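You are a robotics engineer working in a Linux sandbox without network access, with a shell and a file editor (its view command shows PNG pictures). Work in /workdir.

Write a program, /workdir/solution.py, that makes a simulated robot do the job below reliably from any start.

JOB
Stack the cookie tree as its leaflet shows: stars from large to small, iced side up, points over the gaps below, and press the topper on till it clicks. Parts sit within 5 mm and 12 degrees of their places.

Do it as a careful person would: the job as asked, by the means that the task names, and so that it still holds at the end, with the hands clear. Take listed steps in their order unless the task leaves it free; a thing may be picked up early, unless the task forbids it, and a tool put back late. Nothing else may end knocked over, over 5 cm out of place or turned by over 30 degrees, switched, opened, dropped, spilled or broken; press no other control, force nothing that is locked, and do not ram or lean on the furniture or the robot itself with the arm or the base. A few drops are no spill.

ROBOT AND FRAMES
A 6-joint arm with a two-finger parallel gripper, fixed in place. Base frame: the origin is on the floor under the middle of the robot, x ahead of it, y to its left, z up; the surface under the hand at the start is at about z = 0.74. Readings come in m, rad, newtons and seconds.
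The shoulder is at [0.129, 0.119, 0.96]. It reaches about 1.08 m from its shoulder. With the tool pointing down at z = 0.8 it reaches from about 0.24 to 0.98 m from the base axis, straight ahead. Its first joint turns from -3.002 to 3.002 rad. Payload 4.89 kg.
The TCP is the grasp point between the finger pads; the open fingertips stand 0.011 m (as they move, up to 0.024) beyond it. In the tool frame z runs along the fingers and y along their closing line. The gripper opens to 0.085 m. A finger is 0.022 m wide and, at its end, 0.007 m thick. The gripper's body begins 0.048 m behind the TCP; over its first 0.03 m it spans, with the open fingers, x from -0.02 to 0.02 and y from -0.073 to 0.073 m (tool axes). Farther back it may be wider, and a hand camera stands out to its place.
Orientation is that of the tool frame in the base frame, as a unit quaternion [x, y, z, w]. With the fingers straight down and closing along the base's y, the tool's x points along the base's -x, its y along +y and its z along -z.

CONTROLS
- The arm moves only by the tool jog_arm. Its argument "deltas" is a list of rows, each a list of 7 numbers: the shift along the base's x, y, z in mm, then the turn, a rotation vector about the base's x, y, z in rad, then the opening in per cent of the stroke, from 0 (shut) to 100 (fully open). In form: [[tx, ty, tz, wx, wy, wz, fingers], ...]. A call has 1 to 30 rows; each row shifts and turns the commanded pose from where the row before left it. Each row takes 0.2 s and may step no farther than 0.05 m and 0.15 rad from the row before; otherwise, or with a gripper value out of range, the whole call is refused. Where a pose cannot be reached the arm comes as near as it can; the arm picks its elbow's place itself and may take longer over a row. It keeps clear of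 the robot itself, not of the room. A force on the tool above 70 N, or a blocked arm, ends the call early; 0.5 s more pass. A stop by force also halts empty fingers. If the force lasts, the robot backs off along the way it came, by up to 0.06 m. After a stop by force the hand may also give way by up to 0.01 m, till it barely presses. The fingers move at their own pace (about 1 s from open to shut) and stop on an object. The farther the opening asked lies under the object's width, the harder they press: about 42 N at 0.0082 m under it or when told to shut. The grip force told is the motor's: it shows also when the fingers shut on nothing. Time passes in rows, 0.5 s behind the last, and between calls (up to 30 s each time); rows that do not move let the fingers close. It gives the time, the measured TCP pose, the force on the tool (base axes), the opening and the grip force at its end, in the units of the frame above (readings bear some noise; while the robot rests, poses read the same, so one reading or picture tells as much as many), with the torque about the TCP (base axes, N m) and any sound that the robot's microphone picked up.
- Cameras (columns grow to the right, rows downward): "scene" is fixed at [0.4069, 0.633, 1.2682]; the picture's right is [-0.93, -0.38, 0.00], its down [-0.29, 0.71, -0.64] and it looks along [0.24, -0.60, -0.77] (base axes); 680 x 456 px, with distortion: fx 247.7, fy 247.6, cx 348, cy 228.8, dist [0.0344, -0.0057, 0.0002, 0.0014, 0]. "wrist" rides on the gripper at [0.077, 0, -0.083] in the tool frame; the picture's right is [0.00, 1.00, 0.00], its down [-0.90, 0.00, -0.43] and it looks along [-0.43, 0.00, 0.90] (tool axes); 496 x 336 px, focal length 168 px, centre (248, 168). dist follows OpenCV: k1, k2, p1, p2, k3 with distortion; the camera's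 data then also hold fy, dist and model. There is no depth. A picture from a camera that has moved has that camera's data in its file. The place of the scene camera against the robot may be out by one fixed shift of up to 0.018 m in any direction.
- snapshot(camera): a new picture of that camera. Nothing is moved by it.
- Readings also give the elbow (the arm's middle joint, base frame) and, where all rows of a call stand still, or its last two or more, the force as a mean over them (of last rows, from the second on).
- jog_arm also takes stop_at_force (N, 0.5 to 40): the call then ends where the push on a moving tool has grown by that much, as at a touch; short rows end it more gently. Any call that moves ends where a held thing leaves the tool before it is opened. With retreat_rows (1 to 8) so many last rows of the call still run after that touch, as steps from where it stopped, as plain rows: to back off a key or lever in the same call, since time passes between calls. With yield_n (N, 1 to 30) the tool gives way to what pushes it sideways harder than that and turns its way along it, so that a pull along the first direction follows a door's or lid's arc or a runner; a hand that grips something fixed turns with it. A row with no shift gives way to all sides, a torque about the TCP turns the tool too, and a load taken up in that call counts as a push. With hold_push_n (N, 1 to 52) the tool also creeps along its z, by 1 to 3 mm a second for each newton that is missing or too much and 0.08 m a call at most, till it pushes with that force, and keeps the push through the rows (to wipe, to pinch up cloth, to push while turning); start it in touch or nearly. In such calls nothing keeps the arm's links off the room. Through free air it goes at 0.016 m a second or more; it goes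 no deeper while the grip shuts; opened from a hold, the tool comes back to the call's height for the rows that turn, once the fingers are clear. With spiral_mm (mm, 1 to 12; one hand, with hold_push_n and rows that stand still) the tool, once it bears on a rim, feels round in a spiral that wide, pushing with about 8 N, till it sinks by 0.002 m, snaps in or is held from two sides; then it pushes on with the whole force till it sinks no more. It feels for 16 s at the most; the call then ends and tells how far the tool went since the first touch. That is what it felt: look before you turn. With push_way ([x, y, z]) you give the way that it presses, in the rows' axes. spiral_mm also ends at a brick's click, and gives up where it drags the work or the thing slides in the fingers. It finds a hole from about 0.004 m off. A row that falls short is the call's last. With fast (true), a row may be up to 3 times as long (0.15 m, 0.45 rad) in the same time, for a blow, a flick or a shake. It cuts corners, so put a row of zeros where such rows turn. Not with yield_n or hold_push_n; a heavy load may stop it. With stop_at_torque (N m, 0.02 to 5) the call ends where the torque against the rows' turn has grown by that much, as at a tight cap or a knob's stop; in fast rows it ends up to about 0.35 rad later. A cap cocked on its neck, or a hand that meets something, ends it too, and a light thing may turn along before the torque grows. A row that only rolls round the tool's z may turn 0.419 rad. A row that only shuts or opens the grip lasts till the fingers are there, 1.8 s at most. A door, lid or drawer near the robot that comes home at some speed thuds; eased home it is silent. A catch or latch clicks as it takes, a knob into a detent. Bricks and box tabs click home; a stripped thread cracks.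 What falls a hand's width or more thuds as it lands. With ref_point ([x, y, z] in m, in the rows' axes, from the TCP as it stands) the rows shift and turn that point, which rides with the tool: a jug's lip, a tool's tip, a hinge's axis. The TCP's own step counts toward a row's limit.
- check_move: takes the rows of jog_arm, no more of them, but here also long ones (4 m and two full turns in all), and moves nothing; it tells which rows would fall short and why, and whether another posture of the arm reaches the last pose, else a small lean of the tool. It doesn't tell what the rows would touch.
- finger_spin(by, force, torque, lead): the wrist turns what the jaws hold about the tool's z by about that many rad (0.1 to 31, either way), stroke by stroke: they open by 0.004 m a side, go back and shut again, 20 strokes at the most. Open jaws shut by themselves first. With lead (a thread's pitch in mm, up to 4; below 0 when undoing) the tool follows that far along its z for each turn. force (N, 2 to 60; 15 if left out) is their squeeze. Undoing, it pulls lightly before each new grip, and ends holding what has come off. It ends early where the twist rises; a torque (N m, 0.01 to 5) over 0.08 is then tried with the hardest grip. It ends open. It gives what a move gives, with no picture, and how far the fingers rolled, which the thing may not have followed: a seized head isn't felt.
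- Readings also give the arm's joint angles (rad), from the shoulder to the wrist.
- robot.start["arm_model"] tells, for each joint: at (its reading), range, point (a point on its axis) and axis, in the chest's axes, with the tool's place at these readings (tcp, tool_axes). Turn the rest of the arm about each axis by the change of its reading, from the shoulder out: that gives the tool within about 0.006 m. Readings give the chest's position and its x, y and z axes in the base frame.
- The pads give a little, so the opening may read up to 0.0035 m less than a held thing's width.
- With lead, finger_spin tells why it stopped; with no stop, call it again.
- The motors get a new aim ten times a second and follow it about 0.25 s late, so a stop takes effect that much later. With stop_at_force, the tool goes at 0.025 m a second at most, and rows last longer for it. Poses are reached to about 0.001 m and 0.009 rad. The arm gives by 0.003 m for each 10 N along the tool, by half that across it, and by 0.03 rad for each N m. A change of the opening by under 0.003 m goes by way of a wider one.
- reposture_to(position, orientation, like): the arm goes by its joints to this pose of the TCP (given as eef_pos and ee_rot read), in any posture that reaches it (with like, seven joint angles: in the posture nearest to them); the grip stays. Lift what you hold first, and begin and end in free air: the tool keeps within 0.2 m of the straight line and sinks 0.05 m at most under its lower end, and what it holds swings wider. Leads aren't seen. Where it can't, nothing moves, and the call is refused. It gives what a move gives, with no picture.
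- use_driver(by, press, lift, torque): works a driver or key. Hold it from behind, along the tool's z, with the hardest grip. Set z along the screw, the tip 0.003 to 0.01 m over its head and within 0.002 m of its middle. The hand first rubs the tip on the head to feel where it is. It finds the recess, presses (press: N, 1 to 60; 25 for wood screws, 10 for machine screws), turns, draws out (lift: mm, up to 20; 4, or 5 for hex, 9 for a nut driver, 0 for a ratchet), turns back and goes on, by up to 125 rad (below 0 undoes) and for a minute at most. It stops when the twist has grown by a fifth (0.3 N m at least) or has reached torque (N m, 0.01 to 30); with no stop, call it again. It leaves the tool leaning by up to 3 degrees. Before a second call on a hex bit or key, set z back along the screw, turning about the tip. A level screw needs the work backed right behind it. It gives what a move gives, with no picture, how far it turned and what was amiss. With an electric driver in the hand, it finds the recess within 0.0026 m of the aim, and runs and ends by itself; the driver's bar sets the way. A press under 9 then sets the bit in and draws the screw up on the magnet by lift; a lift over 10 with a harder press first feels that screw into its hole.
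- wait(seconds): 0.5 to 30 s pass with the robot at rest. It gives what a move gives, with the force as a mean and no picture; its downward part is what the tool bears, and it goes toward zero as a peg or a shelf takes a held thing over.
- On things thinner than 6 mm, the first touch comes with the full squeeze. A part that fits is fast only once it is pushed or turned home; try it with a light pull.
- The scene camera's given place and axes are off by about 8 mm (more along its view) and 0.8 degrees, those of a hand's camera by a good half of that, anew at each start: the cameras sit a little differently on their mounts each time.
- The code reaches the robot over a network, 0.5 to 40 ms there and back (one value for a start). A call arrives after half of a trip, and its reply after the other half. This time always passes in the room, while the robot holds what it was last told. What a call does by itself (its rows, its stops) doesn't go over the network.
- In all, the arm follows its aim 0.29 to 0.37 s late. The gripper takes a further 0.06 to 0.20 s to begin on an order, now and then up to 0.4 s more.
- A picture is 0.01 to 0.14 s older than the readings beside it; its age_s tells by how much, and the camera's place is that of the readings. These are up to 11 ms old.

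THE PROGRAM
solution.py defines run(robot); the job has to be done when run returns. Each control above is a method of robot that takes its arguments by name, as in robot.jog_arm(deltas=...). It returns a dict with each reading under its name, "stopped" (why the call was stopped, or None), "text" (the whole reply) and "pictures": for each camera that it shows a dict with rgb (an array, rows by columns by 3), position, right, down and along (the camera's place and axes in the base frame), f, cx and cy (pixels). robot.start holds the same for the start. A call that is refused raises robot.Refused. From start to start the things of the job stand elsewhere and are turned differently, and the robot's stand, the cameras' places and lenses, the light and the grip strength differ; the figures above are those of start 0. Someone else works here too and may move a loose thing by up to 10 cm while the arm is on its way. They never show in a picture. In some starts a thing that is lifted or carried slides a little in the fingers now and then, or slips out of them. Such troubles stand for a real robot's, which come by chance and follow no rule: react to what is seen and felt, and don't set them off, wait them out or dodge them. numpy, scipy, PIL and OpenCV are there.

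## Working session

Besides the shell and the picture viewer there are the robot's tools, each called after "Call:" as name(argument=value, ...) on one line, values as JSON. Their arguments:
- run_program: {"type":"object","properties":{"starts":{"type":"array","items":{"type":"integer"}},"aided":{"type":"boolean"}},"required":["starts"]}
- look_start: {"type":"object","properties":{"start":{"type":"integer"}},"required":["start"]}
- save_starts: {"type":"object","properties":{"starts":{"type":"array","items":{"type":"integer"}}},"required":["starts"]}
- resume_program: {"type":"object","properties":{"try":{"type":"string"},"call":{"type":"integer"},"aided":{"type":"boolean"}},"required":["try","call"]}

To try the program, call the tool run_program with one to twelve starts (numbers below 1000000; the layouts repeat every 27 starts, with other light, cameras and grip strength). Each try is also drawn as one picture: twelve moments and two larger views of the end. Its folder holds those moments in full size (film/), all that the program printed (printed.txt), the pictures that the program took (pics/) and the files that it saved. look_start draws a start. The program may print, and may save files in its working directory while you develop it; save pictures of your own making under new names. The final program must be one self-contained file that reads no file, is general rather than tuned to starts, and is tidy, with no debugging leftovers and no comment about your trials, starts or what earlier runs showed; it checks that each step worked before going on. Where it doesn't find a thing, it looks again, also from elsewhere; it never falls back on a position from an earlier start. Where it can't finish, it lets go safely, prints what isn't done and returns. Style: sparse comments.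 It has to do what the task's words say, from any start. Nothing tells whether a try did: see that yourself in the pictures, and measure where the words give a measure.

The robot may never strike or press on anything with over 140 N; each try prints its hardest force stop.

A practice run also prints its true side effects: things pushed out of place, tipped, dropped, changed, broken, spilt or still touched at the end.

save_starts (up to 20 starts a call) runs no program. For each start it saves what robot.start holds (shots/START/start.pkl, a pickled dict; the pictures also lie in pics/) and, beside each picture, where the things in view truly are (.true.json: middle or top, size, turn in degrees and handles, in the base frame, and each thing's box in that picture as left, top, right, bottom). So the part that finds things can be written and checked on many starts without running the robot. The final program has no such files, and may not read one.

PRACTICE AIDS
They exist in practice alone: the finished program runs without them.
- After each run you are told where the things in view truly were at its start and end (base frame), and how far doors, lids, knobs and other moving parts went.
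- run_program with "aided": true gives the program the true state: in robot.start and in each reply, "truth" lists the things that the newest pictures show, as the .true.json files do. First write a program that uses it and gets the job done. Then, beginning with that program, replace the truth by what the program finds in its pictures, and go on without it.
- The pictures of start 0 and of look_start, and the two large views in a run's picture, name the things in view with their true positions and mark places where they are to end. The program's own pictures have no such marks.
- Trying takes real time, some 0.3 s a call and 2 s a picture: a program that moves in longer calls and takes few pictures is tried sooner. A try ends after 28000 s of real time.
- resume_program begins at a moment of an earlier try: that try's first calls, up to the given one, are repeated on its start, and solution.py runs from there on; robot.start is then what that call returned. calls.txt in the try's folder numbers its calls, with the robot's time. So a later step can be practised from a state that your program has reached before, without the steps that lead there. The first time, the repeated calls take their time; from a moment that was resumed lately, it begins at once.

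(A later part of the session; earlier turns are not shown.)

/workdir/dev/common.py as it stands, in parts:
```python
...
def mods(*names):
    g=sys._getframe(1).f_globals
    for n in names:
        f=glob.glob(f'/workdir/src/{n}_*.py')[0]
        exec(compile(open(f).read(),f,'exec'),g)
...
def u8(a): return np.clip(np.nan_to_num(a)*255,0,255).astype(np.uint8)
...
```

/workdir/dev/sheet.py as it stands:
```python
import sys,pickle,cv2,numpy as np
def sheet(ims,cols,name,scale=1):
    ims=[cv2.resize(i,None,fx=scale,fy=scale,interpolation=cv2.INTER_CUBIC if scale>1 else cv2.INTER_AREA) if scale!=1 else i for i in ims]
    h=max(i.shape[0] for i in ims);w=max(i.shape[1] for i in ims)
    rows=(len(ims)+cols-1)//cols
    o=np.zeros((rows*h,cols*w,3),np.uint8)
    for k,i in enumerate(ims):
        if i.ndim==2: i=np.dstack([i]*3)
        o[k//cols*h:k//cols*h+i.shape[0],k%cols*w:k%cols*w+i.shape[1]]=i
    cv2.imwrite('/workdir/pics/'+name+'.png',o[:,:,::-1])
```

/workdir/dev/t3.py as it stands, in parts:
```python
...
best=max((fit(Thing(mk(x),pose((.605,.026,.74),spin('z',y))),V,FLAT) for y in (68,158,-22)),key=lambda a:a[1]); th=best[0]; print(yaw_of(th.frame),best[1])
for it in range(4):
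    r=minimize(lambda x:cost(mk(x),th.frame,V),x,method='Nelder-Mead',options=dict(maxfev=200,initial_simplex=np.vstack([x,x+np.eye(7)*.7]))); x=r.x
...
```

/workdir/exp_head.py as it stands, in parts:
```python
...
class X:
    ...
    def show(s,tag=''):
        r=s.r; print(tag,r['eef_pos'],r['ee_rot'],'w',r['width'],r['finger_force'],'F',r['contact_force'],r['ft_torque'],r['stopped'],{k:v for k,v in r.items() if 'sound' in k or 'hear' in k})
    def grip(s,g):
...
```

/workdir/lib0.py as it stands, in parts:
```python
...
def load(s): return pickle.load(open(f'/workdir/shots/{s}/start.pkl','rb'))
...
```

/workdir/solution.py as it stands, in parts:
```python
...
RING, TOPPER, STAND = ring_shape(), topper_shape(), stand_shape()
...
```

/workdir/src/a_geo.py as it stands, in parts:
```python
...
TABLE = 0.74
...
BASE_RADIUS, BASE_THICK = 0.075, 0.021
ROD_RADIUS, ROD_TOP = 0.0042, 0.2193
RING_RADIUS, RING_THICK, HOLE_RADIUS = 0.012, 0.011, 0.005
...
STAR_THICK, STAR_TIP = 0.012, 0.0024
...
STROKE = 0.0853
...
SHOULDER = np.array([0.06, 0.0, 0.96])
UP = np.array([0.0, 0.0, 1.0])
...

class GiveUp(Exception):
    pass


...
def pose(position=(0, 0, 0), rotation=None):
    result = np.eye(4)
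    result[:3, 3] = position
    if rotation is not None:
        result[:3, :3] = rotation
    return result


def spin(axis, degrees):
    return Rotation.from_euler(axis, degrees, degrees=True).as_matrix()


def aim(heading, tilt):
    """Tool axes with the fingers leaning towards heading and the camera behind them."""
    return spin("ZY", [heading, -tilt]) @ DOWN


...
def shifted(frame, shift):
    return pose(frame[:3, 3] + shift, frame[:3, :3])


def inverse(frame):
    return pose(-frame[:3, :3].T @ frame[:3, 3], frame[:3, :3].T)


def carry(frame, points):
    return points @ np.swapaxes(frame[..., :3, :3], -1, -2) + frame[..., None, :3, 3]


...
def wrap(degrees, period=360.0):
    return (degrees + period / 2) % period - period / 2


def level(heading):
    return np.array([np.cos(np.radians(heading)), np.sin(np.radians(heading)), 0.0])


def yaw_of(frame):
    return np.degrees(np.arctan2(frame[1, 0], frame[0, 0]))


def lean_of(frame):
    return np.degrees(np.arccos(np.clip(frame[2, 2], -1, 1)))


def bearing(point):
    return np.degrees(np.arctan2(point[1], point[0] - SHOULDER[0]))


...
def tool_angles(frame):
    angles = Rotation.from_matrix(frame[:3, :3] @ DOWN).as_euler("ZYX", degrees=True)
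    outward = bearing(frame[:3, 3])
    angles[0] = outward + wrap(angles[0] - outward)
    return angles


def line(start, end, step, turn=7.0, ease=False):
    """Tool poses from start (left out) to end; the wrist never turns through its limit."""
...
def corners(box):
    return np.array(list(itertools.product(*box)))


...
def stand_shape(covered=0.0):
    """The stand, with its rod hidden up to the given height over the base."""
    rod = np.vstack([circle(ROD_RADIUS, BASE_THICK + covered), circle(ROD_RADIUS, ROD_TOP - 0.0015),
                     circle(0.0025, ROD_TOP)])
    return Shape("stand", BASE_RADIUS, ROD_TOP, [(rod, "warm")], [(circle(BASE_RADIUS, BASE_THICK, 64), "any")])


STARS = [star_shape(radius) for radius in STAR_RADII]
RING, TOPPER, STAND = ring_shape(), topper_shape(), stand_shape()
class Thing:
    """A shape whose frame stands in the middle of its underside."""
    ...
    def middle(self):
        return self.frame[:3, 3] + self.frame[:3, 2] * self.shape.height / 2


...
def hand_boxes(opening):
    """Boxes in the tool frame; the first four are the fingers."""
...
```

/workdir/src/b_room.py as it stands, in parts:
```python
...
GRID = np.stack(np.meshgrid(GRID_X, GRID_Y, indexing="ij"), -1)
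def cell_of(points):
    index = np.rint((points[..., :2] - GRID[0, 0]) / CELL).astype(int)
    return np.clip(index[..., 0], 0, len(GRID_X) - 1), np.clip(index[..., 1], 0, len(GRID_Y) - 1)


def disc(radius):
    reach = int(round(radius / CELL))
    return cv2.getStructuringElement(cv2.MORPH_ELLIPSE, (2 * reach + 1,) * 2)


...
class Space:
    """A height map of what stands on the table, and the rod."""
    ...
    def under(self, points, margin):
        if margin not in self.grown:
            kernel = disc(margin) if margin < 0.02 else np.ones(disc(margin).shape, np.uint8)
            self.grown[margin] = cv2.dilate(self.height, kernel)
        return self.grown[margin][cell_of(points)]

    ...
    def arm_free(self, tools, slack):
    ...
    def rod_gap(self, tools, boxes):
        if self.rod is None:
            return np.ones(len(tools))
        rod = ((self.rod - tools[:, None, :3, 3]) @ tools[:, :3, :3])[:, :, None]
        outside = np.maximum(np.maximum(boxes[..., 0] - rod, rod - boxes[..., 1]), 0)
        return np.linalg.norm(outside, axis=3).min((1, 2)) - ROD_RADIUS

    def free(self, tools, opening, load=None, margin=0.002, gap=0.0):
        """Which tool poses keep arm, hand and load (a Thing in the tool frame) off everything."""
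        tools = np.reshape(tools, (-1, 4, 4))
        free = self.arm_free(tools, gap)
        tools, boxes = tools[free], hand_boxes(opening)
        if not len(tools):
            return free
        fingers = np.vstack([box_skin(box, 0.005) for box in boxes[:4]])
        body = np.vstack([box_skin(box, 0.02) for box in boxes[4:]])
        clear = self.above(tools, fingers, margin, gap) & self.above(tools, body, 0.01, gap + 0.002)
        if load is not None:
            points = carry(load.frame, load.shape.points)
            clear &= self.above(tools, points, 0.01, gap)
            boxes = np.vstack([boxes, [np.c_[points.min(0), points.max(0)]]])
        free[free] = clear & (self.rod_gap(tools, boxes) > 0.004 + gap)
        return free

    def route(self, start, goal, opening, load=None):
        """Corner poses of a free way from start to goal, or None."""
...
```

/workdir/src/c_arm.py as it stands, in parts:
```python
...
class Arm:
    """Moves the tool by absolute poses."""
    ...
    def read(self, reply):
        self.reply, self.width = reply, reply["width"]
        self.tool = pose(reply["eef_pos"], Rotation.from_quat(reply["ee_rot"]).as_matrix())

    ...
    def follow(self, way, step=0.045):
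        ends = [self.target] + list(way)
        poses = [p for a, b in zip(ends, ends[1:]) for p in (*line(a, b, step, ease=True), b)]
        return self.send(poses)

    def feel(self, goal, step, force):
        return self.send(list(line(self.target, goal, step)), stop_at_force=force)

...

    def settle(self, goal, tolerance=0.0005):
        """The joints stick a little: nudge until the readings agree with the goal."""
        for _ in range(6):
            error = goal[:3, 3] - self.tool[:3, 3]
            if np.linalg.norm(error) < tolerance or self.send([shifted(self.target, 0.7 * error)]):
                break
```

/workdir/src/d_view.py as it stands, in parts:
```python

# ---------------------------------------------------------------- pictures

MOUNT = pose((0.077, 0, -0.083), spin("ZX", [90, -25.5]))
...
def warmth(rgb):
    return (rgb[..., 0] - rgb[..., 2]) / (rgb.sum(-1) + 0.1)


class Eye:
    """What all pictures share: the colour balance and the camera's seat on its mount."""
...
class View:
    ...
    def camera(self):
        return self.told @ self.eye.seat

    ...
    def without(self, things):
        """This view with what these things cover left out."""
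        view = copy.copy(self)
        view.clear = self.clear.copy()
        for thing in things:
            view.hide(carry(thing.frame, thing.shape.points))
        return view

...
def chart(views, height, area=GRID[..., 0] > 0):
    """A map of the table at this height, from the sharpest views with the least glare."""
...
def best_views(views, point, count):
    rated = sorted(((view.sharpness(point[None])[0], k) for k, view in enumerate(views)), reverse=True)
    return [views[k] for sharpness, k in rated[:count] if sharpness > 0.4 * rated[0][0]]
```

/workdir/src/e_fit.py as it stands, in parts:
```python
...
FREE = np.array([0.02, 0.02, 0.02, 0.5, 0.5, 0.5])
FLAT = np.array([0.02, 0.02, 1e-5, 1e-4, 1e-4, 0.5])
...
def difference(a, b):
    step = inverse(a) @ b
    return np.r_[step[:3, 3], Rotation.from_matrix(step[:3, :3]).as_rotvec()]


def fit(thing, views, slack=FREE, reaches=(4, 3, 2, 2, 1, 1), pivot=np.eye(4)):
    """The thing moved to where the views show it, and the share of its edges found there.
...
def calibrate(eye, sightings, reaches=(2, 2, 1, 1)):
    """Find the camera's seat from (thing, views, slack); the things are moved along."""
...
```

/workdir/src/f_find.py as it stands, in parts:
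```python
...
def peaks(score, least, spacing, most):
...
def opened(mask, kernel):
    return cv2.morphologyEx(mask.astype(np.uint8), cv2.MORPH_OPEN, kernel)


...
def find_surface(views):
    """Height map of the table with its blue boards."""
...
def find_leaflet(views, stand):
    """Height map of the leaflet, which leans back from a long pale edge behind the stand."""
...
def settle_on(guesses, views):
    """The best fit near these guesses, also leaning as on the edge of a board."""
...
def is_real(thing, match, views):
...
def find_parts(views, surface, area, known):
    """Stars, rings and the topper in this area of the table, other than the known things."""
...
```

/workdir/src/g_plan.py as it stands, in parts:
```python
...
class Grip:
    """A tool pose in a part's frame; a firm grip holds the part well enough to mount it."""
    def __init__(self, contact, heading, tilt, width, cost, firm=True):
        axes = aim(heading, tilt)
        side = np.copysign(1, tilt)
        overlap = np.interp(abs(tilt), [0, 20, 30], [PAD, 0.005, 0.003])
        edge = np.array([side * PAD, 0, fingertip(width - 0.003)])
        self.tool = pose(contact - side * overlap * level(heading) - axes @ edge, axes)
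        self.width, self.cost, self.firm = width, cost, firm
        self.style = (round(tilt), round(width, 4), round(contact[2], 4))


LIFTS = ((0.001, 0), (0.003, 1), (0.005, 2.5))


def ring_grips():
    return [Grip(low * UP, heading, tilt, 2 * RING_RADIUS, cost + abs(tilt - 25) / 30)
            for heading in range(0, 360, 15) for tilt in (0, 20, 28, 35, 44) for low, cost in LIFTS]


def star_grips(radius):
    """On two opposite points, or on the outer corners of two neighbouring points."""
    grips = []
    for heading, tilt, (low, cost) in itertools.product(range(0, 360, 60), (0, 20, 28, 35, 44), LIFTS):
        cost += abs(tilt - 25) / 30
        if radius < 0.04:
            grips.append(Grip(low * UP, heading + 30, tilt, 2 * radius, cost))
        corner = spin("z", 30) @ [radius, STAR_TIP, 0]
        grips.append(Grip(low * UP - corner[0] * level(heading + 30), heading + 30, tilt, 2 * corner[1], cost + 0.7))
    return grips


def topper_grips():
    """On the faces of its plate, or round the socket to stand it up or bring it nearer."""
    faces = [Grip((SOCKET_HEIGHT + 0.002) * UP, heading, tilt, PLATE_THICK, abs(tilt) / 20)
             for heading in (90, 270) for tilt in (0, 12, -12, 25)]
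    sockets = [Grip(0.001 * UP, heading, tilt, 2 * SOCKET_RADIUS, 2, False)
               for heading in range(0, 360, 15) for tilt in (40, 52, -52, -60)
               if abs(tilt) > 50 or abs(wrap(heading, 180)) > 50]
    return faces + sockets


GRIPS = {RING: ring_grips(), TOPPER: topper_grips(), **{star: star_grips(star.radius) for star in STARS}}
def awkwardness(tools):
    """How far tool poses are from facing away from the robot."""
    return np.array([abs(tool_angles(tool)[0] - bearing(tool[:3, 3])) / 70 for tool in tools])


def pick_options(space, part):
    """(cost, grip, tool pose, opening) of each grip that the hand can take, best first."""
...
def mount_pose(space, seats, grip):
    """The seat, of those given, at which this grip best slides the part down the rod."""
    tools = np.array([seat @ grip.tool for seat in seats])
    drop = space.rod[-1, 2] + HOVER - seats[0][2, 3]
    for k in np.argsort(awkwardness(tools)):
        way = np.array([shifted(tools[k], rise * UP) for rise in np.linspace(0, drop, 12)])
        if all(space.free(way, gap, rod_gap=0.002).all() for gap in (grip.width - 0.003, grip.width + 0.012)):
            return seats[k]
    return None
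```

```bash
cd /workdir && python3 - <<'E'
s=open('src/g_plan.py').read()
a=s.index("def star_grips"); b=s.index("def topper_grips")
s=s[:a]+'''def star_grips(radius):
    """On two points: opposite ones, or nearer together where the star is too wide for that."""
    grips = []
    for half, extra in ((90, 0), (60, 0.4), (30, 0.7)):
        back, side, _ = spin("z", half) @ [radius, STAR_TIP * (half < 90), 0]
        for heading, tilt, (low, cost) in itertools.product(range(half, half + 360, 60), TILTS, LIFTS):
            if 2 * side < STROKE - 0.008:
                grips.append(Grip(low * UP - back * level(heading), heading, tilt, 2 * side, cost + extra))
    return grips


'''+s[b:]
s=s.replace('''LIFTS = ((0.001, 0), (0.003, 1), (0.005, 2.5))
''','''HOVER = 0.045
TILTS = (0, 20, 28, 35, 44)
LIFTS = ((0.001, 0), (0.003, 1), (0.005, 2.5))
''')
s=s.replace('''2 * RING_RADIUS, cost + abs(tilt - 25) / 30)
            for heading in range(0, 360, 15) for tilt in (0, 20, 28, 35, 44) for low, cost in LIFTS]''','''2 * RING_RADIUS, cost)
            for heading in range(0, 360, 15) for tilt in TILTS for low, cost in LIFTS]''')
s=s.replace("self.width, self.cost, self.firm = width, cost, firm\n        self.style = (round(tilt), round(width, 4), round(contact[2], 4))","self.width, self.cost, self.firm = width, cost + abs(tilt - 22) / 40, firm\n        self.style = (tilt, width, contact[2])")
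s=s.replace("PLATE_THICK, abs(tilt) / 20)","PLATE_THICK, abs(tilt) / 12)")
s=s.replace("space.free(way, gap, rod_gap=0.002).all()","space.free(way, gap, threaded=True).all()")
open('src/g_plan.py','w').write(s)
s=open('src/b_room.py').read()
s=s.replace("def free(self, tools, opening, load=None, margin=0.002, gap=0.0):","def free(self, tools, opening, load=None, margin=0.002, gap=0.0, threaded=False):")
s=s.replace("self.rod_gap(tools, boxes) > 0.004 + gap","self.rod_gap(tools, boxes[4 * threaded:]) > 0.004 + gap")
open('src/b_room.py','w').write(s)
s=open('src/a_geo.py').read()
s=s.replace('''class GiveUp(Exception):
    pass
''','''class Setback(Exception):
    """A step went wrong and may be tried again."""


class GiveUp(Exception):
    """The job cannot be finished."""
''')
open('src/a_geo.py','w').write(s)
s=open('src/c_arm.py').read()
s=s.replace("tolerance=0.0005","tolerance=0.0006").replace("range(6)","range(4)")
open('src/c_arm.py','w').write(s)
E
cat > src/h_job.py <<'E'


# ---------------------------------------------------------------- the table

class Bench:
    """Keeps track of what is where, by looking with the wrist camera."""

    def __init__(self, robot):
        self.robot, self.arm = robot, Arm(robot)
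        self.eye = Eye(robot.start["pictures"]["wrist"], self.arm.tool)
        self.surface = np.full(GRID.shape[:2], TABLE, np.float32)
        self.ground = self.surface + 0.05
        self.area = None
        self.stand, self.parts, self.tree, self.held = None, [], [], None
        self.sightings = []

    def space(self, apart_from=None):
        return Space(self.ground, [part for part in self.parts + self.tree if part is not apart_from], self.stand)

    def go(self, goal, opening=None, space=None):
        opening = self.arm.opening if opening is None else opening
        widest = self.arm.width if self.held else max(opening, self.arm.width)
        way = (space or self.space()).route(self.arm.target, goal, widest, self.held)
        if way is None:
            raise Setback("no free way for the hand")
        self.arm.opening = opening
        stopped = self.arm.follow(way + [goal])
        if stopped:
            raise Setback(stopped)

    def look(self):
        return View(self.eye, self.robot.snapshot(camera="wrist")["pictures"]["wrist"], self.arm.width)

    def look_from(self, choices, opening=None):
        """A picture from the first of these poses that the hand can get to, as a list."""
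        space = self.space()
        width = self.arm.width if opening is None else opening
        choices = np.array(choices)
        for goal in choices[space.free(choices, width, self.held, 0.006, 0.006)][:4]:
            if space.route(self.arm.target, goal, max(width, self.arm.width), self.held):
                self.go(goal, opening, space)
                return [self.look()]
        return []

    def look_at(self, point, heading, tilt, opening=None):
        """A picture from about this side, with the fingertips over the point."""
        choices = itertools.product(range(-60, 61, 20), (-15, 0, 15, 30), (0, 0.03, 0.06, 0.1), (0, 0.04, 0.1))
        choices = sorted(choices, key=lambda c: abs(c[0]) + abs(c[1]) + 700 * c[2] + 900 * c[3])
        return self.look_from([pose(point - back * level(heading + turn) + rise * UP, aim(heading + turn, tilt + lean))
                               for turn, lean, back, rise in choices], opening)

    def uncovered(self, views):
        covers = [self.stand, *self.tree[1::2]]
        return [view.without(covers) for view in views]

    def find_stand(self):
        for x, y, heading in ((0.55, 0.15, 0), (0.5, -0.15, 0), (0.45, 0.4, 0), (0.7, 0.15, 30)):
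            self.go(pose((x, y, 1.1), aim(heading, 0)), STROKE)
            stand = find_stand([self.look()])
            if stand:
                self.stand = stand
                return
        raise GiveUp("the stand was not found")

    def circle_rod(self):
        top = self.stand.frame[:3, 3] + (ROD_TOP + 0.04) * UP
        return [view for turn, tilt in ((-60, 25), (0, 35), (0, 0), (60, 20))
                for view in self.look_at(top - 0.02 * level(bearing(top) + turn), bearing(top) + turn, tilt, STROKE)]

    def survey(self, shift=(0, 0)):
        """Look over the whole table and list the loose parts anew."""
        views = []
        for ahead, aside, heading in ((-0.15, 0.36, 0), (0.11, 0.32, 35), (0.1, 0.08, 0), (0.11, -0.3, -30),
                                      (-0.15, -0.38, -20), (-0.17, -0.14, 0), (-0.17, 0.12, 0)):
            point = self.stand.frame[:3, 3] + [ahead + shift[0], aside + shift[1], 0.25]
            views += self.look_at(point, heading, 0, STROKE)
        if self.area is None:
            views += self.circle_rod()
            calibrate(self.eye, [(self.stand, views, FLAT)], (10, 8, 6, 4, 3, 2, 2, 1))
            self.map_table(self.uncovered(views))
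        clear = self.uncovered(views)
        off_stand = np.linalg.norm(GRID - self.stand.frame[:2, 3], axis=2) > 0.02
        self.parts = find_parts(clear, self.surface, self.area & off_stand, [])
        if not self.sightings:
            self.sightings = [(copy.copy(self.stand), views, FLAT)]
            self.sightings += [(copy.copy(part), best_views(clear, part.middle, 6), FREE) for part in self.parts]
            calibrate(self.eye, self.sightings)
            self.stand = copy.copy(self.sightings[0][0])
        self.mark_clutter(clear)

    def map_table(self, views):
        self.surface = find_surface(views)
        self.leaflet = find_leaflet(views, self.stand)
        ahead, aside = (GRID - self.stand.frame[:2, 3]).transpose(2, 0, 1)
        self.area = (self.leaflet <= TABLE) & (GRID[..., 0] > 0.26) & (ahead < 0.42) & (np.abs(aside) < 0.62)

    def mark_clutter(self, views):
        """Whatever else is coloured counts as an obstacle, and so do the outskirts of the table."""
        rgb, _ = chart(views, TABLE + 0.006, self.area)
        known = Space(self.surface, self.parts, self.stand).under(GRID, 0.016) > TABLE
        clutter = opened((np.abs(warmth(rgb)) > 0.13) & self.area & ~known, np.ones((2, 2), np.uint8))
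        aside = GRID[..., 1] - self.stand.frame[1, 3]
        outskirts = np.clip(1.2 * (np.abs(aside) - 0.58), 0, 0.25)
        self.ground = np.max([self.surface, self.leaflet, TABLE + 0.018 * clutter, TABLE + outskirts], 0).astype(np.float32)

    def confirm(self, part, views):
        """Refine a part from close by and look for newcomers around it; tells if it is still there."""
        clear = self.uncovered(views)
        guesses = [part]
        if part.shape in STARS:
            guesses += [Thing(shape, part.frame) for shape in STARS if 0.001 < abs(shape.radius - part.shape.radius) < 0.006]
        seen, match = settle_on(guesses, clear)
        there = is_real(seen, match - 0.05, clear)
        if there:
            part.shape, part.frame = seen.shape, seen.frame
            if len(views) > 1 and len(self.sightings) < 24 and match > 0.6:
                self.sightings.append((seen, clear, FREE))
                calibrate(self.eye, self.sightings, (1, 1))
                part.frame = seen.frame
        else:
            self.parts.remove(part)
        near = np.linalg.norm(GRID - part.middle[:2], axis=2) < (0.11 if there else 0.2)
        for new in find_parts(clear, self.surface, self.area & near, self.parts + self.tree):
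            self.parts = [old for old in self.parts if old.shape is RING or old.shape is not new.shape or old is part]
            self.parts.append(new)
        return there

    def confirm_stand(self, views):
        """Refine the stand's place from views of the rod."""
        covered = sum(part.shape.height for part in self.tree)
        clear = [view.without(self.tree[1::2] + ([self.in_room(view)] if self.held else [])) for view in views]
        stand, match = fit(Thing(stand_shape(covered), self.stand.frame), clear, FLAT)
        if match < 0.3:
            return False
        for part in self.tree:
            part.frame = stand.frame @ inverse(self.stand.frame) @ part.frame
        self.stand.frame = stand.frame
        return True

    def in_room(self, view):
        return Thing(self.held.shape, view.told @ inverse(MOUNT) @ self.held.frame)


# ---------------------------------------------------------------- the job

class Builder(Bench):
    def __init__(self, robot):
        super().__init__(robot)
        self.grip = None
        self.first_yaw = 90.0

    def seats(self, shape):
        """The frames in which the next part may sit on the tree."""
        height = BASE_THICK + sum(part.shape.height for part in self.tree)
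        if shape is RING:
            yaws = range(0, 360, 15)
        elif shape is TOPPER:
            yaws = self.first_yaw + np.array([90, 270])
        else:
            yaws = self.first_yaw + 30 * STARS.index(shape) + np.arange(0, 360, 60)
        return [pose(self.stand.frame[:3, 3] + height * UP, spin("z", yaw)) for yaw in yaws]

    def plan(self, part):
        """(cost, grip, tool pose, opening, direct): direct grips can take the part onto the rod."""
        options = pick_options(self.space(part), part)
        tree, seats, mounts = self.space(part), self.seats(part.shape), {}
        for cost, grip, tool, opening in options:
            key = grip if part.shape is TOPPER else grip.style
            if grip.firm and key not in mounts:
                mounts[key] = mount_pose(tree, seats, grip) is not None
            if grip.firm and mounts[key]:
                return cost, grip, tool, opening, True
        return (options[0][0] + 10, *options[0][1:], False) if options else None

    def choose(self, shape):
        for shift in (None, (0, 0), (-0.06, 0.06), (0.04, -0.08)):
            if shift:
                self.survey(shift)
            plans = [(self.plan(part), part) for part in self.parts if part.shape is shape]
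            plans = [(plan, part) for plan, part in plans if plan]
            if plans:
                return min(plans, key=lambda pair: pair[0][0])
        raise GiveUp(f"no {name_of(shape)} was found within reach")

    def fetch(self, shape):
        """Pick up a part of this shape; tells if the grip will do for the rod."""
        (_, grip, tool, opening, direct), part = self.choose(shape)
        heading = tool_angles(tool)[0]
        turn = -50 * np.sign(heading - bearing(part.middle) or 1)
        views = self.look_at(part.middle + (0.05 + shape.height / 2) * UP, heading + turn, 15, STROKE)
        for _ in range(4):
            hover = shifted(tool, HOVER * UP)
            self.go(hover, STROKE if self.space().free(hover, STROKE, None, 0.004, 0.002)[0] else opening)
            views.append(self.look())
            if not self.confirm(part, views[-3:]) or part.shape is not shape:
                raise Setback(f"the {name_of(shape)} is not where it was")
            plan = self.plan(part)
            if plan is None:
                raise Setback(f"there is no room to grip the {name_of(shape)}")
            last, (_, grip, tool, opening, direct) = tool, plan
            step = difference(last, tool)
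            if np.linalg.norm(step[:3]) < 0.008 and np.linalg.norm(step[3:]) < 0.3:
                break
        self.go(shifted(tool, HOVER * UP), opening)
        self.take(part, grip, tool)
        self.parts.remove(part)
        self.move_by(HOVER * UP)
        return direct

    def take(self, part, grip, tool):
        arm = self.arm
        stopped = arm.feel(shifted(tool, 0.004 * UP), 0.01, 6)
        if not stopped:
            arm.settle(shifted(tool, 0.004 * UP))
            stopped = arm.feel(shifted(arm.target, -0.004 * UP), 0.002, 6)
        if stopped and arm.tool[2, 3] > tool[2, 3] + 0.002:
            self.move_by(HOVER * UP)
            raise Setback("the fingers met something on the way down")
        arm.grip(grip.width - 0.009)
        if not -0.0045 < arm.width - grip.width < 0.003:
            arm.grip(max(arm.width, grip.width) + 0.01)
            self.move_by(HOVER * UP)
            raise Setback(f"the fingers missed the {name_of(part.shape)}")
        in_hand = inverse(arm.tool) @ part.frame
        self.held, self.grip = Thing(part.shape, inverse(grip.tool)), grip
        self.held.frame[[0, 2], 3] = in_hand[[0, 2], 3]

    def move_by(self, shift):
        stopped = self.arm.follow([shifted(self.arm.target, shift)], 0.02)
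        if stopped:
            raise Setback(stopped)

    def let_go(self):
        self.arm.grip(self.grip.width + 0.012)
        self.held = None

    def set_aside(self):
        """Put the held part down upright where the hand has room on all sides."""
        space, shape = self.space(), self.held.shape
        room = shape.radius + 0.05
        flat = (space.under(GRID, room) == self.surface) & (cv2.erode(self.surface, disc(shape.radius + 0.012)) == self.surface)
        reach = np.linalg.norm(GRID - SHOULDER[:2], axis=2)
        cost = np.linalg.norm(GRID - self.arm.tool[:2, 3], axis=2) + 2 * np.abs(reach - 0.58) + 0.2 * (self.surface == TABLE)
        usable = flat & self.area & (np.linalg.norm(GRID - self.stand.frame[:2, 3], axis=2) > 0.18)
        for cell in peaks(np.where(usable, -cost, -9), -5, 0.04, 30):
            spot = np.append(GRID[cell], self.surface[cell])
            frames = np.array([pose(spot, spin("z", yaw)) for yaw in range(0, 360, 15)])
            tools = frames @ inverse(self.held.frame)
            free = space.free(pose(0.002 * UP) @ tools, self.grip.width + 0.012, margin=0.006)
            free &= space.free(pose(HOVER * UP) @ tools, self.arm.width, self.held, 0.01, 0.005)
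            if free.any():
                best = np.where(free, awkwardness(tools), 9).argmin()
                self.go(shifted(tools[best], HOVER * UP), space=space)
                self.arm.feel(shifted(tools[best], 0.008 * UP), 0.01, 3) or self.arm.feel(tools[best], 0.002, 3)
                self.let_go()
                self.parts.append(Thing(shape, frames[best]))
                self.move_by(HOVER * UP)
                return
        raise GiveUp(f"there is no free spot for the {name_of(shape)}")

    def mount(self):
        """Carry the held part over the rod and down to its seat."""
        arm, shape = self.arm, self.held.shape
        seat = mount_pose(self.space(), self.seats(shape), self.grip)
        if seat is None:
            raise Setback("there is no room for the hand at the tree")
        yaw = yaw_of(seat)

        def tool_at(height):
            return pose(self.stand.frame[:3, 3] + height * UP, spin("z", yaw)) @ inverse(self.held.frame)

        above = tool_at(ROD_TOP + 0.02)
        heading, tilt, _ = tool_angles(above)
        turn = -45 * np.sign(heading - bearing(above[:3, 3]) or 1)
        views = self.look_at(self.stand.frame[:3, 3] + (ROD_TOP + 0.05 + shape.height / 2) * UP, heading + turn, 20)
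        self.go(above)
        if not self.confirm_stand(views + [self.look()]):
            raise Setback("the stand is not where it was")
        arm.follow([tool_at(ROD_TOP + 0.004)], 0.01)
        arm.settle(tool_at(ROD_TOP + 0.004))
        bottom = seat[2, 3] - TABLE
        if shape is TOPPER:
            return self.press(bottom)
        stopped = arm.feel(shifted(arm.target, -0.012 * UP), 0.001, 2.5)
        if stopped:
            self.move_by(0.025 * UP)
            raise Setback(f"the {name_of(shape)} did not go onto the rod")
        to_go = (arm.tool @ self.held.frame)[2, 3] - TABLE - bottom
        stopped = arm.feel(shifted(arm.target, (0.004 - to_go) * UP), 0.005, 6)
        if not stopped:
            to_go = (arm.tool @ self.held.frame)[2, 3] - TABLE - bottom
            stopped = arm.feel(shifted(arm.target, -to_go * UP), 0.001, 2.5)
        self.let_go()
        self.move_by(0.02 * UP - 0.04 * arm.target[:3, 2])

    def press(self, bottom):
        arm = self.arm
        arm.clicked = False
        for force in (3, 6, 10, 15, 20, 28, 36):
            to_go = (arm.tool @ self.held.frame)[2, 3] - TABLE - bottom
            arm.feel(shifted(arm.target, -(to_go + 0.008) * UP), 0.001, force)
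            if arm.clicked:
                break
        self.let_go()
        self.move_by(0.05 * UP)

    def inspect(self, shape):
        """The next part as it sits on the rod, or None."""
        seat = self.seats(shape)[0]
        views = [self.look()]
        slack = np.array([0.001, 0.001, 0.004, 0.03, 0.03, 0.3])
        yaws = [0] if shape is RING else [0, -20, 20]
        fits = [fit(Thing(shape, seat @ pose(rotation=spin("z", yaw))), views, slack) for yaw in yaws]
        part, match = max(fits, key=lambda pair: pair[1])
        return part

    def add(self, shape):
        for _ in range(6):
            try:
                if not self.fetch(shape):
                    self.set_aside()
                    continue
                self.mount()
                seat = self.seats(shape)[0]
                part = self.inspect(shape)
                self.tree.append(Thing(shape, seat))
                return
            except Setback as why:
                print(f"Trying again: {why}")
                if self.held:
                    self.set_aside()
        raise GiveUp(f"the {name_of(shape)} could not be put on")

    def build(self):
        self.find_stand()
        self.survey()
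        for shape in ORDER:
            self.add(shape)
        self.move_by(0.06 * UP)


ORDER = [shape for star in STARS for shape in (RING, star)] + [TOPPER]


def name_of(shape):
    return f"{2000 * shape.radius:.0f} mm star" if shape in STARS else shape.kind


def run(robot):
    builder = Builder(robot)
    try:
        builder.build()
    except GiveUp as why:
        print(f"Not done: {why}.")
E
cat > src/x_log.py <<'E'


import pickle, time, traceback
LOG=[]; PICS=[]
_run=run
class Spy:
    def __init__(s,r): s.r=r; s.start=r.start; s.Refused=r.Refused; s.n=0; s.t=0; s.truth=None
    def jog_arm(s,**k):
        o=s.r.jog_arm(**k); s.n+=1; s.t=o['time_s']; s.last=o
        known=('time_s','eef_pos','ee_rot','contact_force','mean force','ft_torque','width','finger_force','joint angles','elbow','joints allow','chest')
        extra=[l for l in o['text'].split('\n') if not l.startswith(known)]
        LOG.append((s.n,k,{a:b for a,b in o.items() if a!='pictures'}))
        if extra or o['stopped']: print('   [%d] %s F%s w%.4f z%.4f'%(s.n,extra,o['contact_force'],o['width'],o['eef_pos'][2]))
        return o
    def snapshot(s,**k):
        o=s.r.snapshot(**k); s.n+=1; s.truth=o.get('truth')
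        p=dict(o['pictures'][k['camera']]); p['rgb']=cv2.imencode('.png',p['rgb'])[1]
        PICS.append(dict(n=s.n,pic=p,truth=s.truth,reply={a:b for a,b in getattr(s,'last',s.start).items() if a not in('pictures','truth','arm_model')},stage=list(STAGE),
            seat=B[0].eye.seat,held=B[0].held and (name_of(B[0].held.shape),B[0].held.frame),stand=B[0].stand and B[0].stand.frame,level=len(B[0].tree)))
        return o
    def __getattr__(s,a): return getattr(s.r,a)
STAGE=[]; B=[]; SPY=[]
def desc(t): return '%s(%.3f,%.3f,%.4f l%.0f)'%(name_of(t.shape).replace(' mm star','s').replace('ring','r'),*t.frame[:3,3],lean_of(t.frame))
def hook(cls,name,after=None,before=None):
    f=getattr(cls,name)
    def g(self,*a,**k):
        STAGE.append(name)
        try:
            if before: before(self,*a,**k)
            r=f(self,*a,**k)
            if after: after(self,r,*a,**k)
            return r
        finally: STAGE.pop()
    setattr(cls,name,g)
def P(*a): print('[%d %.0fs]'%(SPY[0].n,SPY[0].t),*a)
_init=Bench.__init__
def init(self,robot): B.append(self); _init(self,robot)
Bench.__init__=init
hook(Bench,'survey',lambda s,r,*a:P('survey',len(s.parts),' '.join(desc(t) for t in s.parts),'seat',(difference(np.eye(4),s.eye.seat)*1000).round(1)))
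hook(Builder,'fetch',lambda s,r,sh:P('  fetched',r,'style',np.round(s.grip.style,4),'ang',tool_angles(s.arm.tool).round(),'w %.4f'%s.arm.width,'off',((s.held.frame-inverse(s.grip.tool))[:3,3]*1000).round(1)))
hook(Builder,'take',None,lambda s,p,g,t:P('  take',desc(p)))
hook(Builder,'add',None,lambda s,sh:P('ADD',len(s.tree),name_of(sh)))
hook(Builder,'set_aside',lambda s,r:P('  aside',desc(s.parts[-1])))
hook(Builder,'mount')
hook(Builder,'let_go',None,lambda s:P('  let go at',desc(Thing(s.held.shape,s.arm.tool@s.held.frame)),'F',s.arm.reply['contact_force'],'ang',tool_angles(s.arm.tool).round()))
hook(Builder,'inspect',lambda s,r,sh:P('  inspect',r and (desc(r),'dyaw %.1f'%wrap(yaw_of(r.frame)-yaw_of(s.seats(sh)[0]),60),'dz %.1f'%(1000*(r.frame[2,3]-s.seats(sh)[0][2,3])))))
hook(Bench,'confirm_stand',lambda s,r,v:P('  stand',r,s.stand.frame[:2,3].round(4)))
_fit=fit
def run(robot):
    spy=Spy(robot); SPY.append(spy)
    try: _run(spy)
    except Exception: traceback.print_exc(file=__import__('sys').stdout)
    P('END',len(B[0].tree),'cpu %.0f'%time.process_time())
    pickle.dump(dict(log=LOG,pics=PICS,eye=(B[0].eye.gain,B[0].eye.offset,B[0].eye.seat),ground=B[0].ground,surface=B[0].surface),open('D.pkl','wb'))
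E
cat > mk.sh <<'E'
#!/bin/bash
cd /workdir; ./build.sh a_geo.py b_room.py c_arm.py d_view.py e_fit.py f_find.py g_plan.py h_job.py "$@"
E
chmod +x mk.sh; ./mk.sh x_log.py && python3 -c "
import time;t=time.time()
exec(open('solution.py').read());print(time.time()-t,[len(g) for g in GRIPS.values()])"
```

```text
0.32647156715393066 [360, 90, 90, 90, 90, 180, 270, 270, 270, 270]
```

Call:
run_program(starts=[0], aided=true)

```text
start 0: the program ran to its end; ended at 244 s after 120 calls; force stops 0; side effects: none; picture: runs/009_start0/film.png
truly, at the start (base frame, m): tree stand middle [0.688, 0.242, 0.849], turned 73.0 degrees; fondant ring middle [0.538, 0.403, 0.745], turned -68.0 degrees; star cookie middle [0.89, 0.529, 0.754], turned -176.0 degrees; fondant ring middle [0.82, 0.215, 0.745], turned -80.0 degrees; star cookie middle [0.915, -0.162, 0.754], turned -141.0 degrees; fondant ring middle [0.664, 0.678, 0.745], turned -15.0 degrees; star cookie middle [0.892, 0.108, 0.752], turned -18.0 degrees; fondant ring middle [0.664, 0.618, 0.753], turned 112.0 degrees; star cookie middle [0.884, 0.412, 0.754], turned -14.0 degrees; fondant ring middle [0.586, 0.44, 0.745], turned 71.0 degrees; star cookie middle [0.784, -0.124, 0.754], turned 8.0 degrees; fondant ring middle [0.767, -0.046, 0.753], turned 57.0 degrees; star cookie middle [0.563, 0.529, 0.746], turned 22.0 degrees; fondant ring middle [0.612, -0.05, 0.745], turned 66.0 degrees; star cookie middle [0.731, 0.685, 0.746], turned 17.0 degrees; fondant ring middle [0.587, -0.14, 0.745], turned 144.0 degrees
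truly, at the end (base frame, m): tree stand middle [0.688, 0.242, 0.849], turned 73.0 degrees; fondant ring middle [0.502, 0.376, 0.745], turned -68.0 degrees; star cookie middle [0.89, 0.529, 0.754], turned -176.0 degrees; fondant ring middle [0.82, 0.215, 0.745], turned -80.0 degrees; fondant ring middle [0.427, 0.449, 0.745], turned -23.0 degrees; fondant ring middle [0.679, 0.423, 0.753], turned 97.0 degrees; star cookie middle [0.884, 0.412, 0.754], turned -14.0 degrees; fondant ring middle [0.578, 0.385, 0.745], turned 53.0 degrees; star cookie middle [0.563, 0.529, 0.746], turned 22.0 degrees; star cookie middle [0.731, 0.685, 0.746], turned 17.0 degrees; star cookie middle [0.898, 0.217, 0.746], turned -66.0 degrees; pastry board middle [0.804, 0.487, 0.744], turned -90.0 degrees; cookie tree leaflet middle [1.079, 0.24, 0.873], turned -90.0 degrees
[24 41s] survey 17 94s(0.892,0.106,0.7480 l8) 84s(0.884,0.411,0.7488 l0) 114s(0.890,0.528,0.7489 l0) 104s(0.915,-0.163,0.7490 l1) 74s(0.784,-0.125,0.7496 l0) 64s(0.562,0.528,0.7409 l1) 54s(0.731,0.684,0.7393 l4) 44s(0.897,0.215,0.7405 l4) r(0.767,-0.047,0.7492 l2) r(0.586,-0.141,0.7411 l3) r(0.538,0.402,0.7409 l1) r(0.587,0.439,0.7410 l2) r(0.665,0.618,0.7482 l2) r(0.821,0.214,0.7406 l3) r(0.612,-0.051,0.7411 l1) r(0.665,0.678,0.7401 l2) topper(0.605,0.026,0.7421 l2) seat [-0.1  5.1  0.6  2.   4.8  0.5]
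[24 41s] ADD 0 ring
[29 65s]   take r(0.587,-0.140,0.7403 l1)
[37 76s]   fetched False style [2.0e+01 2.4e-02 1.0e-03] ang [-11. -21.   1.] w 0.0218 off [-0.5  0.   0.2]
[40 82s]   let go at r(0.688,-0.063,0.7486 l0) F [0.0, -0.2, 0.0] ang [  0. -20.   0.]
[42 84s]   aside r(0.688,-0.062,0.7480 l0)
[47 101s]   take r(0.538,0.403,0.7396 l1)
[52 109s]   fetched False style [2.0e+01 2.4e-02 1.0e-03] ang [ 48. -21.  -0.] w 0.0223 off [ 0.  0. -0.]
[55 114s]   let go at r(0.503,0.376,0.7411 l0) F [-1.0, -0.1, -0.1] ang [ 45. -20.   0.]
[57 117s]   aside r(0.502,0.376,0.7400 l0)
[62 132s]   take r(0.664,0.679,0.7401 l2)
[67 139s]   fetched False style [2.0e+01 2.4e-02 1.0e-03] ang [ 52. -22.   1.] w 0.0222 off [-0.1  0.  -0.4]
[70 146s]   let go at r(0.426,0.450,0.7405 l0) F [0.5, -0.6, -0.5] ang [ 45. -20.   0.]
[72 149s]   aside r(0.426,0.450,0.7400 l0)
[77 164s]   take r(0.587,0.440,0.7401 l1)
[85 174s]   fetched False style [2.0e+01 2.4e-02 1.0e-03] ang [ 43. -21.  -0.] w 0.0222 off [0.6 0.  0.4]
   [88] ["stopped in row 3: the force on the tool changed by as much as was asked; the commanded pose now lies on the row's line, as far along as the tool got"] F[0.3, 0.0, 1.7] w0.0222 z0.7757
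[88 180s]   let go at r(0.578,0.385,0.7473 l0) F [0.3, 0.0, 1.7] ang [ 30. -20.  -0.]
[90 182s]   aside r(0.578,0.386,0.7400 l0)
[95 197s]   take r(0.664,0.618,0.7483 l1)
[100 205s]   fetched False style [2.0e+01 2.4e-02 1.0e-03] ang [ 38. -21.   1.] w 0.0227 off [0.8 0.  0.1]
[103 211s]   let go at r(0.678,0.422,0.7487 l1) F [0.2, 0.0, -0.5] ang [ 30. -20.   1.]
[105 214s]   aside r(0.678,0.422,0.7480 l0)
[110 228s]   take r(0.678,0.422,0.7482 l1)
[115 236s]   fetched False style [2.0e+01 2.4e-02 1.0e-03] ang [ 29. -21.   0.] w 0.0225 off [-0.2  0.  -0.2]
[118 241s]   let go at r(0.677,0.422,0.7497 l0) F [0.0, -0.4, -0.5] ang [ 30. -20.   0.]
[120 244s]   aside r(0.678,0.422,0.7480 l0)
Not done: the ring could not be put on.
[120 244s] END 0 cpu 49
```

```bash
cd /workdir && cat > dev/t9.py <<'E'
from common import *
mods('a','b','c','d','e','f','g','h'); G=globals()
D=pickle.load(open('runs/009_start0/D.pkl','rb'))
for n,k,o in D['log']:
    if n in (86,87,88,89): print(n,[np.round(r[:3],1).tolist() for r in k['deltas']][-4:],k.get('stop_at_force'),o['contact_force'],o.get('mean force'),o['eef_pos'],o['time_s'])
st=Thing(STAND,pose((.688,.242,.74)))
sp=Space(D['ground'],[],st)
for tilt in (28,32,35,38,41,44):
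    g=Grip(.001*UP,20,tilt,.024,0); t=(pose((.688,.242,.761))@g.tool)[None]
    b=hand_boxes(.021)
    print(tilt,sp.arm_free(t,0),[round(1000*sp.rod_gap(t,x[None])[0],1) for x in b[4:]],sp.free(t,.021,threaded=True),[round(1000*(carry(t[0],corners(x))[:,2].min()-.761),1) for x in b])
print(sp.height[cell_of(np.array([.688,.242]))])
im=u8((sp.height-.74)/.03); sheet([im[::-1,::-1]],1,'s6')
E
python3 dev/t9.py
```

```text
86 [[-2.4, -15.5, 0.6], [0.0, 0.0, 0.0], [0.0, 0.0, 0.0], [0.0, 0.0, 0.0]] None [-0.5, 0.2, -0.4] [-0.13, -0.26, -0.04] [0.5757, 0.3834, 0.8149] 176.2
87 [[0.0, 0.0, -9.2], [0.0, 0.0, -9.2], [0.0, 0.0, -9.3], [0.0, 0.0, -9.2]] 3 [-0.3, 0.5, -0.2] None [0.576, 0.3837, 0.7773] 178.3
88 [[0.0, 0.0, -1.6], [0.0, 0.0, -1.6], [0.0, 0.0, -1.6], [0.0, 0.0, -1.6]] 3 [0.3, 0.0, 1.7] None [0.576, 0.3838, 0.7757] 179.6
89 [[0.0, 0.0, 0.0]] None [0.3, -0.2, 0.0] [0.06, 0.0, -0.15] [0.576, 0.3838, 0.7757] 180.6
28 [ True] [np.float64(2.3), np.float64(2.3), np.float64(5.9), np.float64(13.9), np.float64(9.8), np.float64(-4.2), np.float64(96.1), np.float64(81.2)] [False] [np.float64(1.0), np.float64(8.1), np.float64(1.0), np.float64(8.1), np.float64(25.9), np.float64(25.9), np.float64(60.8), np.float64(75.8), np.float64(90.7), np.float64(125.8), np.float64(54.9), np.float64(87.7)]
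32 [ True] [np.float64(2.3), np.float64(2.3), np.float64(10.9), np.float64(20.0), np.float64(18.3), np.float64(4.5), np.float64(100.6), np.float64(87.8)] [False] [np.float64(1.0), np.float64(7.8), np.float64(1.0), np.float64(7.8), np.float64(24.2), np.float64(24.2), np.float64(57.7), np.float64(72.1), np.float64(85.0), np.float64(124.1), np.float64(45.4), np.float64(79.6)]
35 [ True] [np.float64(2.3), np.float64(2.3), np.float64(15.0), np.float64(24.8), np.float64(24.7), np.float64(11.7), np.float64(104.0), np.float64(92.7)] [False] [np.float64(1.0), np.float64(7.6), np.float64(1.0), np.float64(7.6), np.float64(22.9), np.float64(22.9), np.float64(55.2), np.float64(69.2), np.float64(80.4), np.float64(122.4), np.float64(38.2), np.float64(73.3)]
38 [ True] [np.float64(2.3), np.float64(2.3), np.float64(19.1), np.float64(29.5), np.float64(31.1), np.float64(18.9), np.float64(107.0), np.float64(97.5)] [False] [np.float64(1.0), np.float64(7.3), np.float64(1.0), np.float64(7.3), np.float64(21.5), np.float64(21.5), np.float64(52.6), np.float64(66.0), np.float64(75.6), np.float64(120.4), np.float64(30.8), np.float64(66.7)]
41 [ True] [np.float64(2.6), np.float64(2.6), np.float64(23.0), np.float64(34.1), np.float64(37.6), np.float64(26.0), np.float64(109.8), np.float64(101.9)] [False] [np.float64(1.0), np.float64(7.0), np.float64(1.0), np.float64(7.0), np.float64(20.0), np.float64(20.0), np.float64(49.8), np.float64(62.7), np.float64(70.6), np.float64(118.1), np.float64(23.4), np.float64(60.0)]
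44 [ True] [np.float64(3.4), np.float64(3.4), np.float64(26.9), np.float64(38.7), np.float64(43.8), np.float64(32.9), np.float64(112.3), np.float64(106.0)] [False] [np.float64(1.0), np.float64(6.8), np.float64(1.0), np.float64(6.8), np.float64(18.5), np.float64(18.5), np.float64(46.9), np.float64(59.1), np.float64(65.4), np.float64(115.5), np.float64(15.9), np.float64(53.2)]
0.761
```

View /workdir/pics/s6.png

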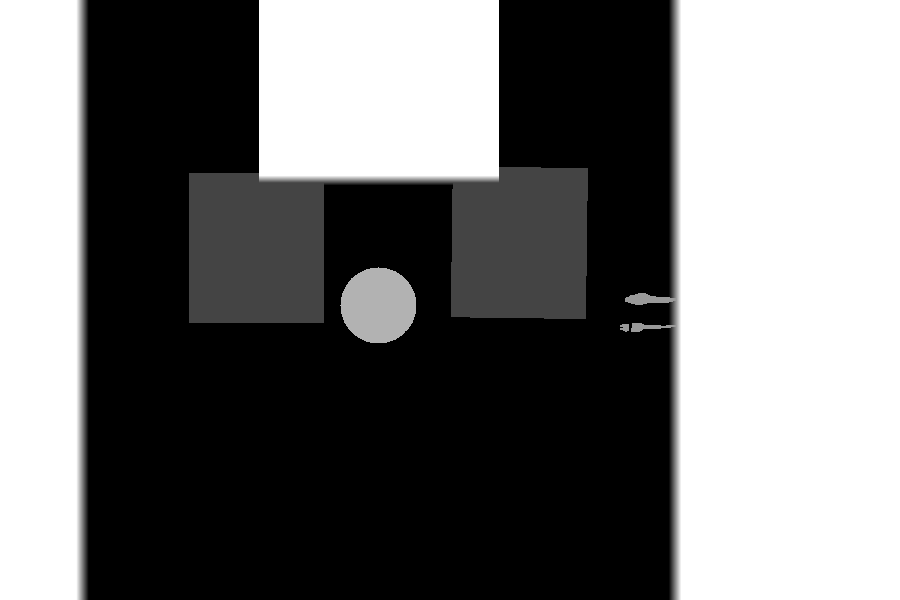

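```bash
cd /workdir && cat > src/c_arm.py <<'E'


# ---------------------------------------------------------------- motion

class Arm:
    """Moves the tool by absolute poses: target is where it is told to be, tool where it is."""

    def __init__(self, robot):
        self.robot = robot
        self.read(robot.start)
        self.target, self.opening = self.tool, STROKE
        self.clicked = False

    def read(self, reply):
        self.reply, self.width = reply, reply["width"]
        self.tool = pose(reply["eef_pos"], Rotation.from_quat(reply["ee_rot"]).as_matrix())

    def send(self, poses, **options):
        """Go through these poses; tells if a touch that was asked for ended the move."""
        for first in range(0, len(poses), 30):
            rows = []
            for step in poses[first:first + 30]:
                turn = Rotation.from_matrix(step[:3, :3] @ self.target[:3, :3].T).as_rotvec()
                shift = 1000 * (step[:3, 3] - self.target[:3, 3])
                rows.append([float(v) for v in (*shift, *turn, min(100, 100 * self.opening / STROKE))])
                self.target = step
            self.read(self.robot.jog_arm(deltas=rows, **options))
            self.clicked |= "click" in self.reply["text"].lower()
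            stopped = self.reply["stopped"]
            if stopped:
                self.target = self.tool
                if "as was asked" not in stopped:
                    raise Setback(stopped)
                return True
        return False

    def follow(self, way, step=0.045):
        ends = [self.target] + list(way)
        self.send([p for a, b in zip(ends, ends[1:]) for p in (*line(a, b, step, ease=True), b)])

    def move_by(self, shift):
        self.follow([shifted(self.target, shift)], 0.02)

    def lower(self, depth, step, force):
        """Go down by this much; tells if the tool met something. A touch counts once it repeats."""
        goal, touch = shifted(self.target, -depth * UP), np.inf
        for _ in range(5):
            if not self.send(line(self.target, goal, step), stop_at_force=force):
                return False
            if abs(self.tool[2, 3] - touch) < 0.001:
                break
            touch, step = self.tool[2, 3], min(step, 0.002)
            self.move_by(0.002 * UP)
        return True

    def grip(self, opening):
        self.opening = float(np.clip(opening, 0, STROKE))
        self.send([self.target])

    def settle(self, goal):
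        """The joints stick a little: nudge until the readings agree with the goal."""
        for _ in range(4):
            error = goal[:3, 3] - self.tool[:3, 3]
            if np.linalg.norm(error) < 0.0006:
                break
            self.send([shifted(self.target, 0.7 * error)])
E
python3 - <<'E'
s=open('src/b_room.py').read()
s=s.replace("boxes[4 * threaded:]","boxes[6 * threaded:]")
open('src/b_room.py','w').write(s)
s=open('src/g_plan.py').read()
s=s.replace("TILTS = (0, 20, 28, 35, 44)","TILTS = (0, 20, 27, 34, 43)")
open('src/g_plan.py','w').write(s)
s=open('src/h_job.py').read()
s=s.replace('''        stopped = self.arm.follow(way + [goal])
        if stopped:
            raise Setback(stopped)
''','''        self.arm.follow(way + [goal])
''')
s=s.replace('''    def move_by(self, shift):
        stopped = self.arm.follow([shifted(self.arm.target, shift)], 0.02)
        if stopped:
            raise Setback(stopped)

''','')
s=s.replace("self.move_by(","self.arm.move_by(")
s=s.replace('''        stopped = arm.feel(shifted(tool, 0.004 * UP), 0.01, 6)
''','''        stopped = arm.lower(arm.target[2, 3] - tool[2, 3] - 0.004, 0.01, 6)
''').replace("arm.feel(shifted(arm.target, -0.004 * UP), 0.002, 6)","arm.lower(0.004, 0.002, 6)")
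s=s.replace("self.arm.feel(shifted(tools[best], 0.008 * UP), 0.01, 3) or self.arm.feel(tools[best], 0.002, 3)","self.arm.lower(HOVER - 0.008, 0.01, 5) or self.arm.lower(0.008, 0.002, 3)")
s=s.replace("arm.feel(shifted(arm.target, -0.012 * UP), 0.001, 2.5)","arm.lower(0.012, 0.001, 3)")
s=s.replace("arm.feel(shifted(arm.target, (0.004 - to_go) * UP), 0.005, 6)","arm.lower(to_go - 0.004, 0.005, 6)")
s=s.replace("arm.feel(shifted(arm.target, -to_go * UP), 0.001, 2.5)","arm.lower(to_go, 0.001, 3)")
s=s.replace("arm.feel(shifted(arm.target, -(to_go + 0.008) * UP), 0.001, force)","arm.send(line(arm.target, shifted(arm.target, -(to_go + 0.008) * UP), 0.001), stop_at_force=force)")
open('src/h_job.py','w').write(s)
s=open('src/x_log.py').read()
s=s.replace("extra=[l for l","extra=[l.replace('the force on the tool changed by as much as was asked','touch').split('; the commanded')[0] for l")
open('src/x_log.py','w').write(s)
E
./mk.sh x_log.py
```

```text
(no output)
```

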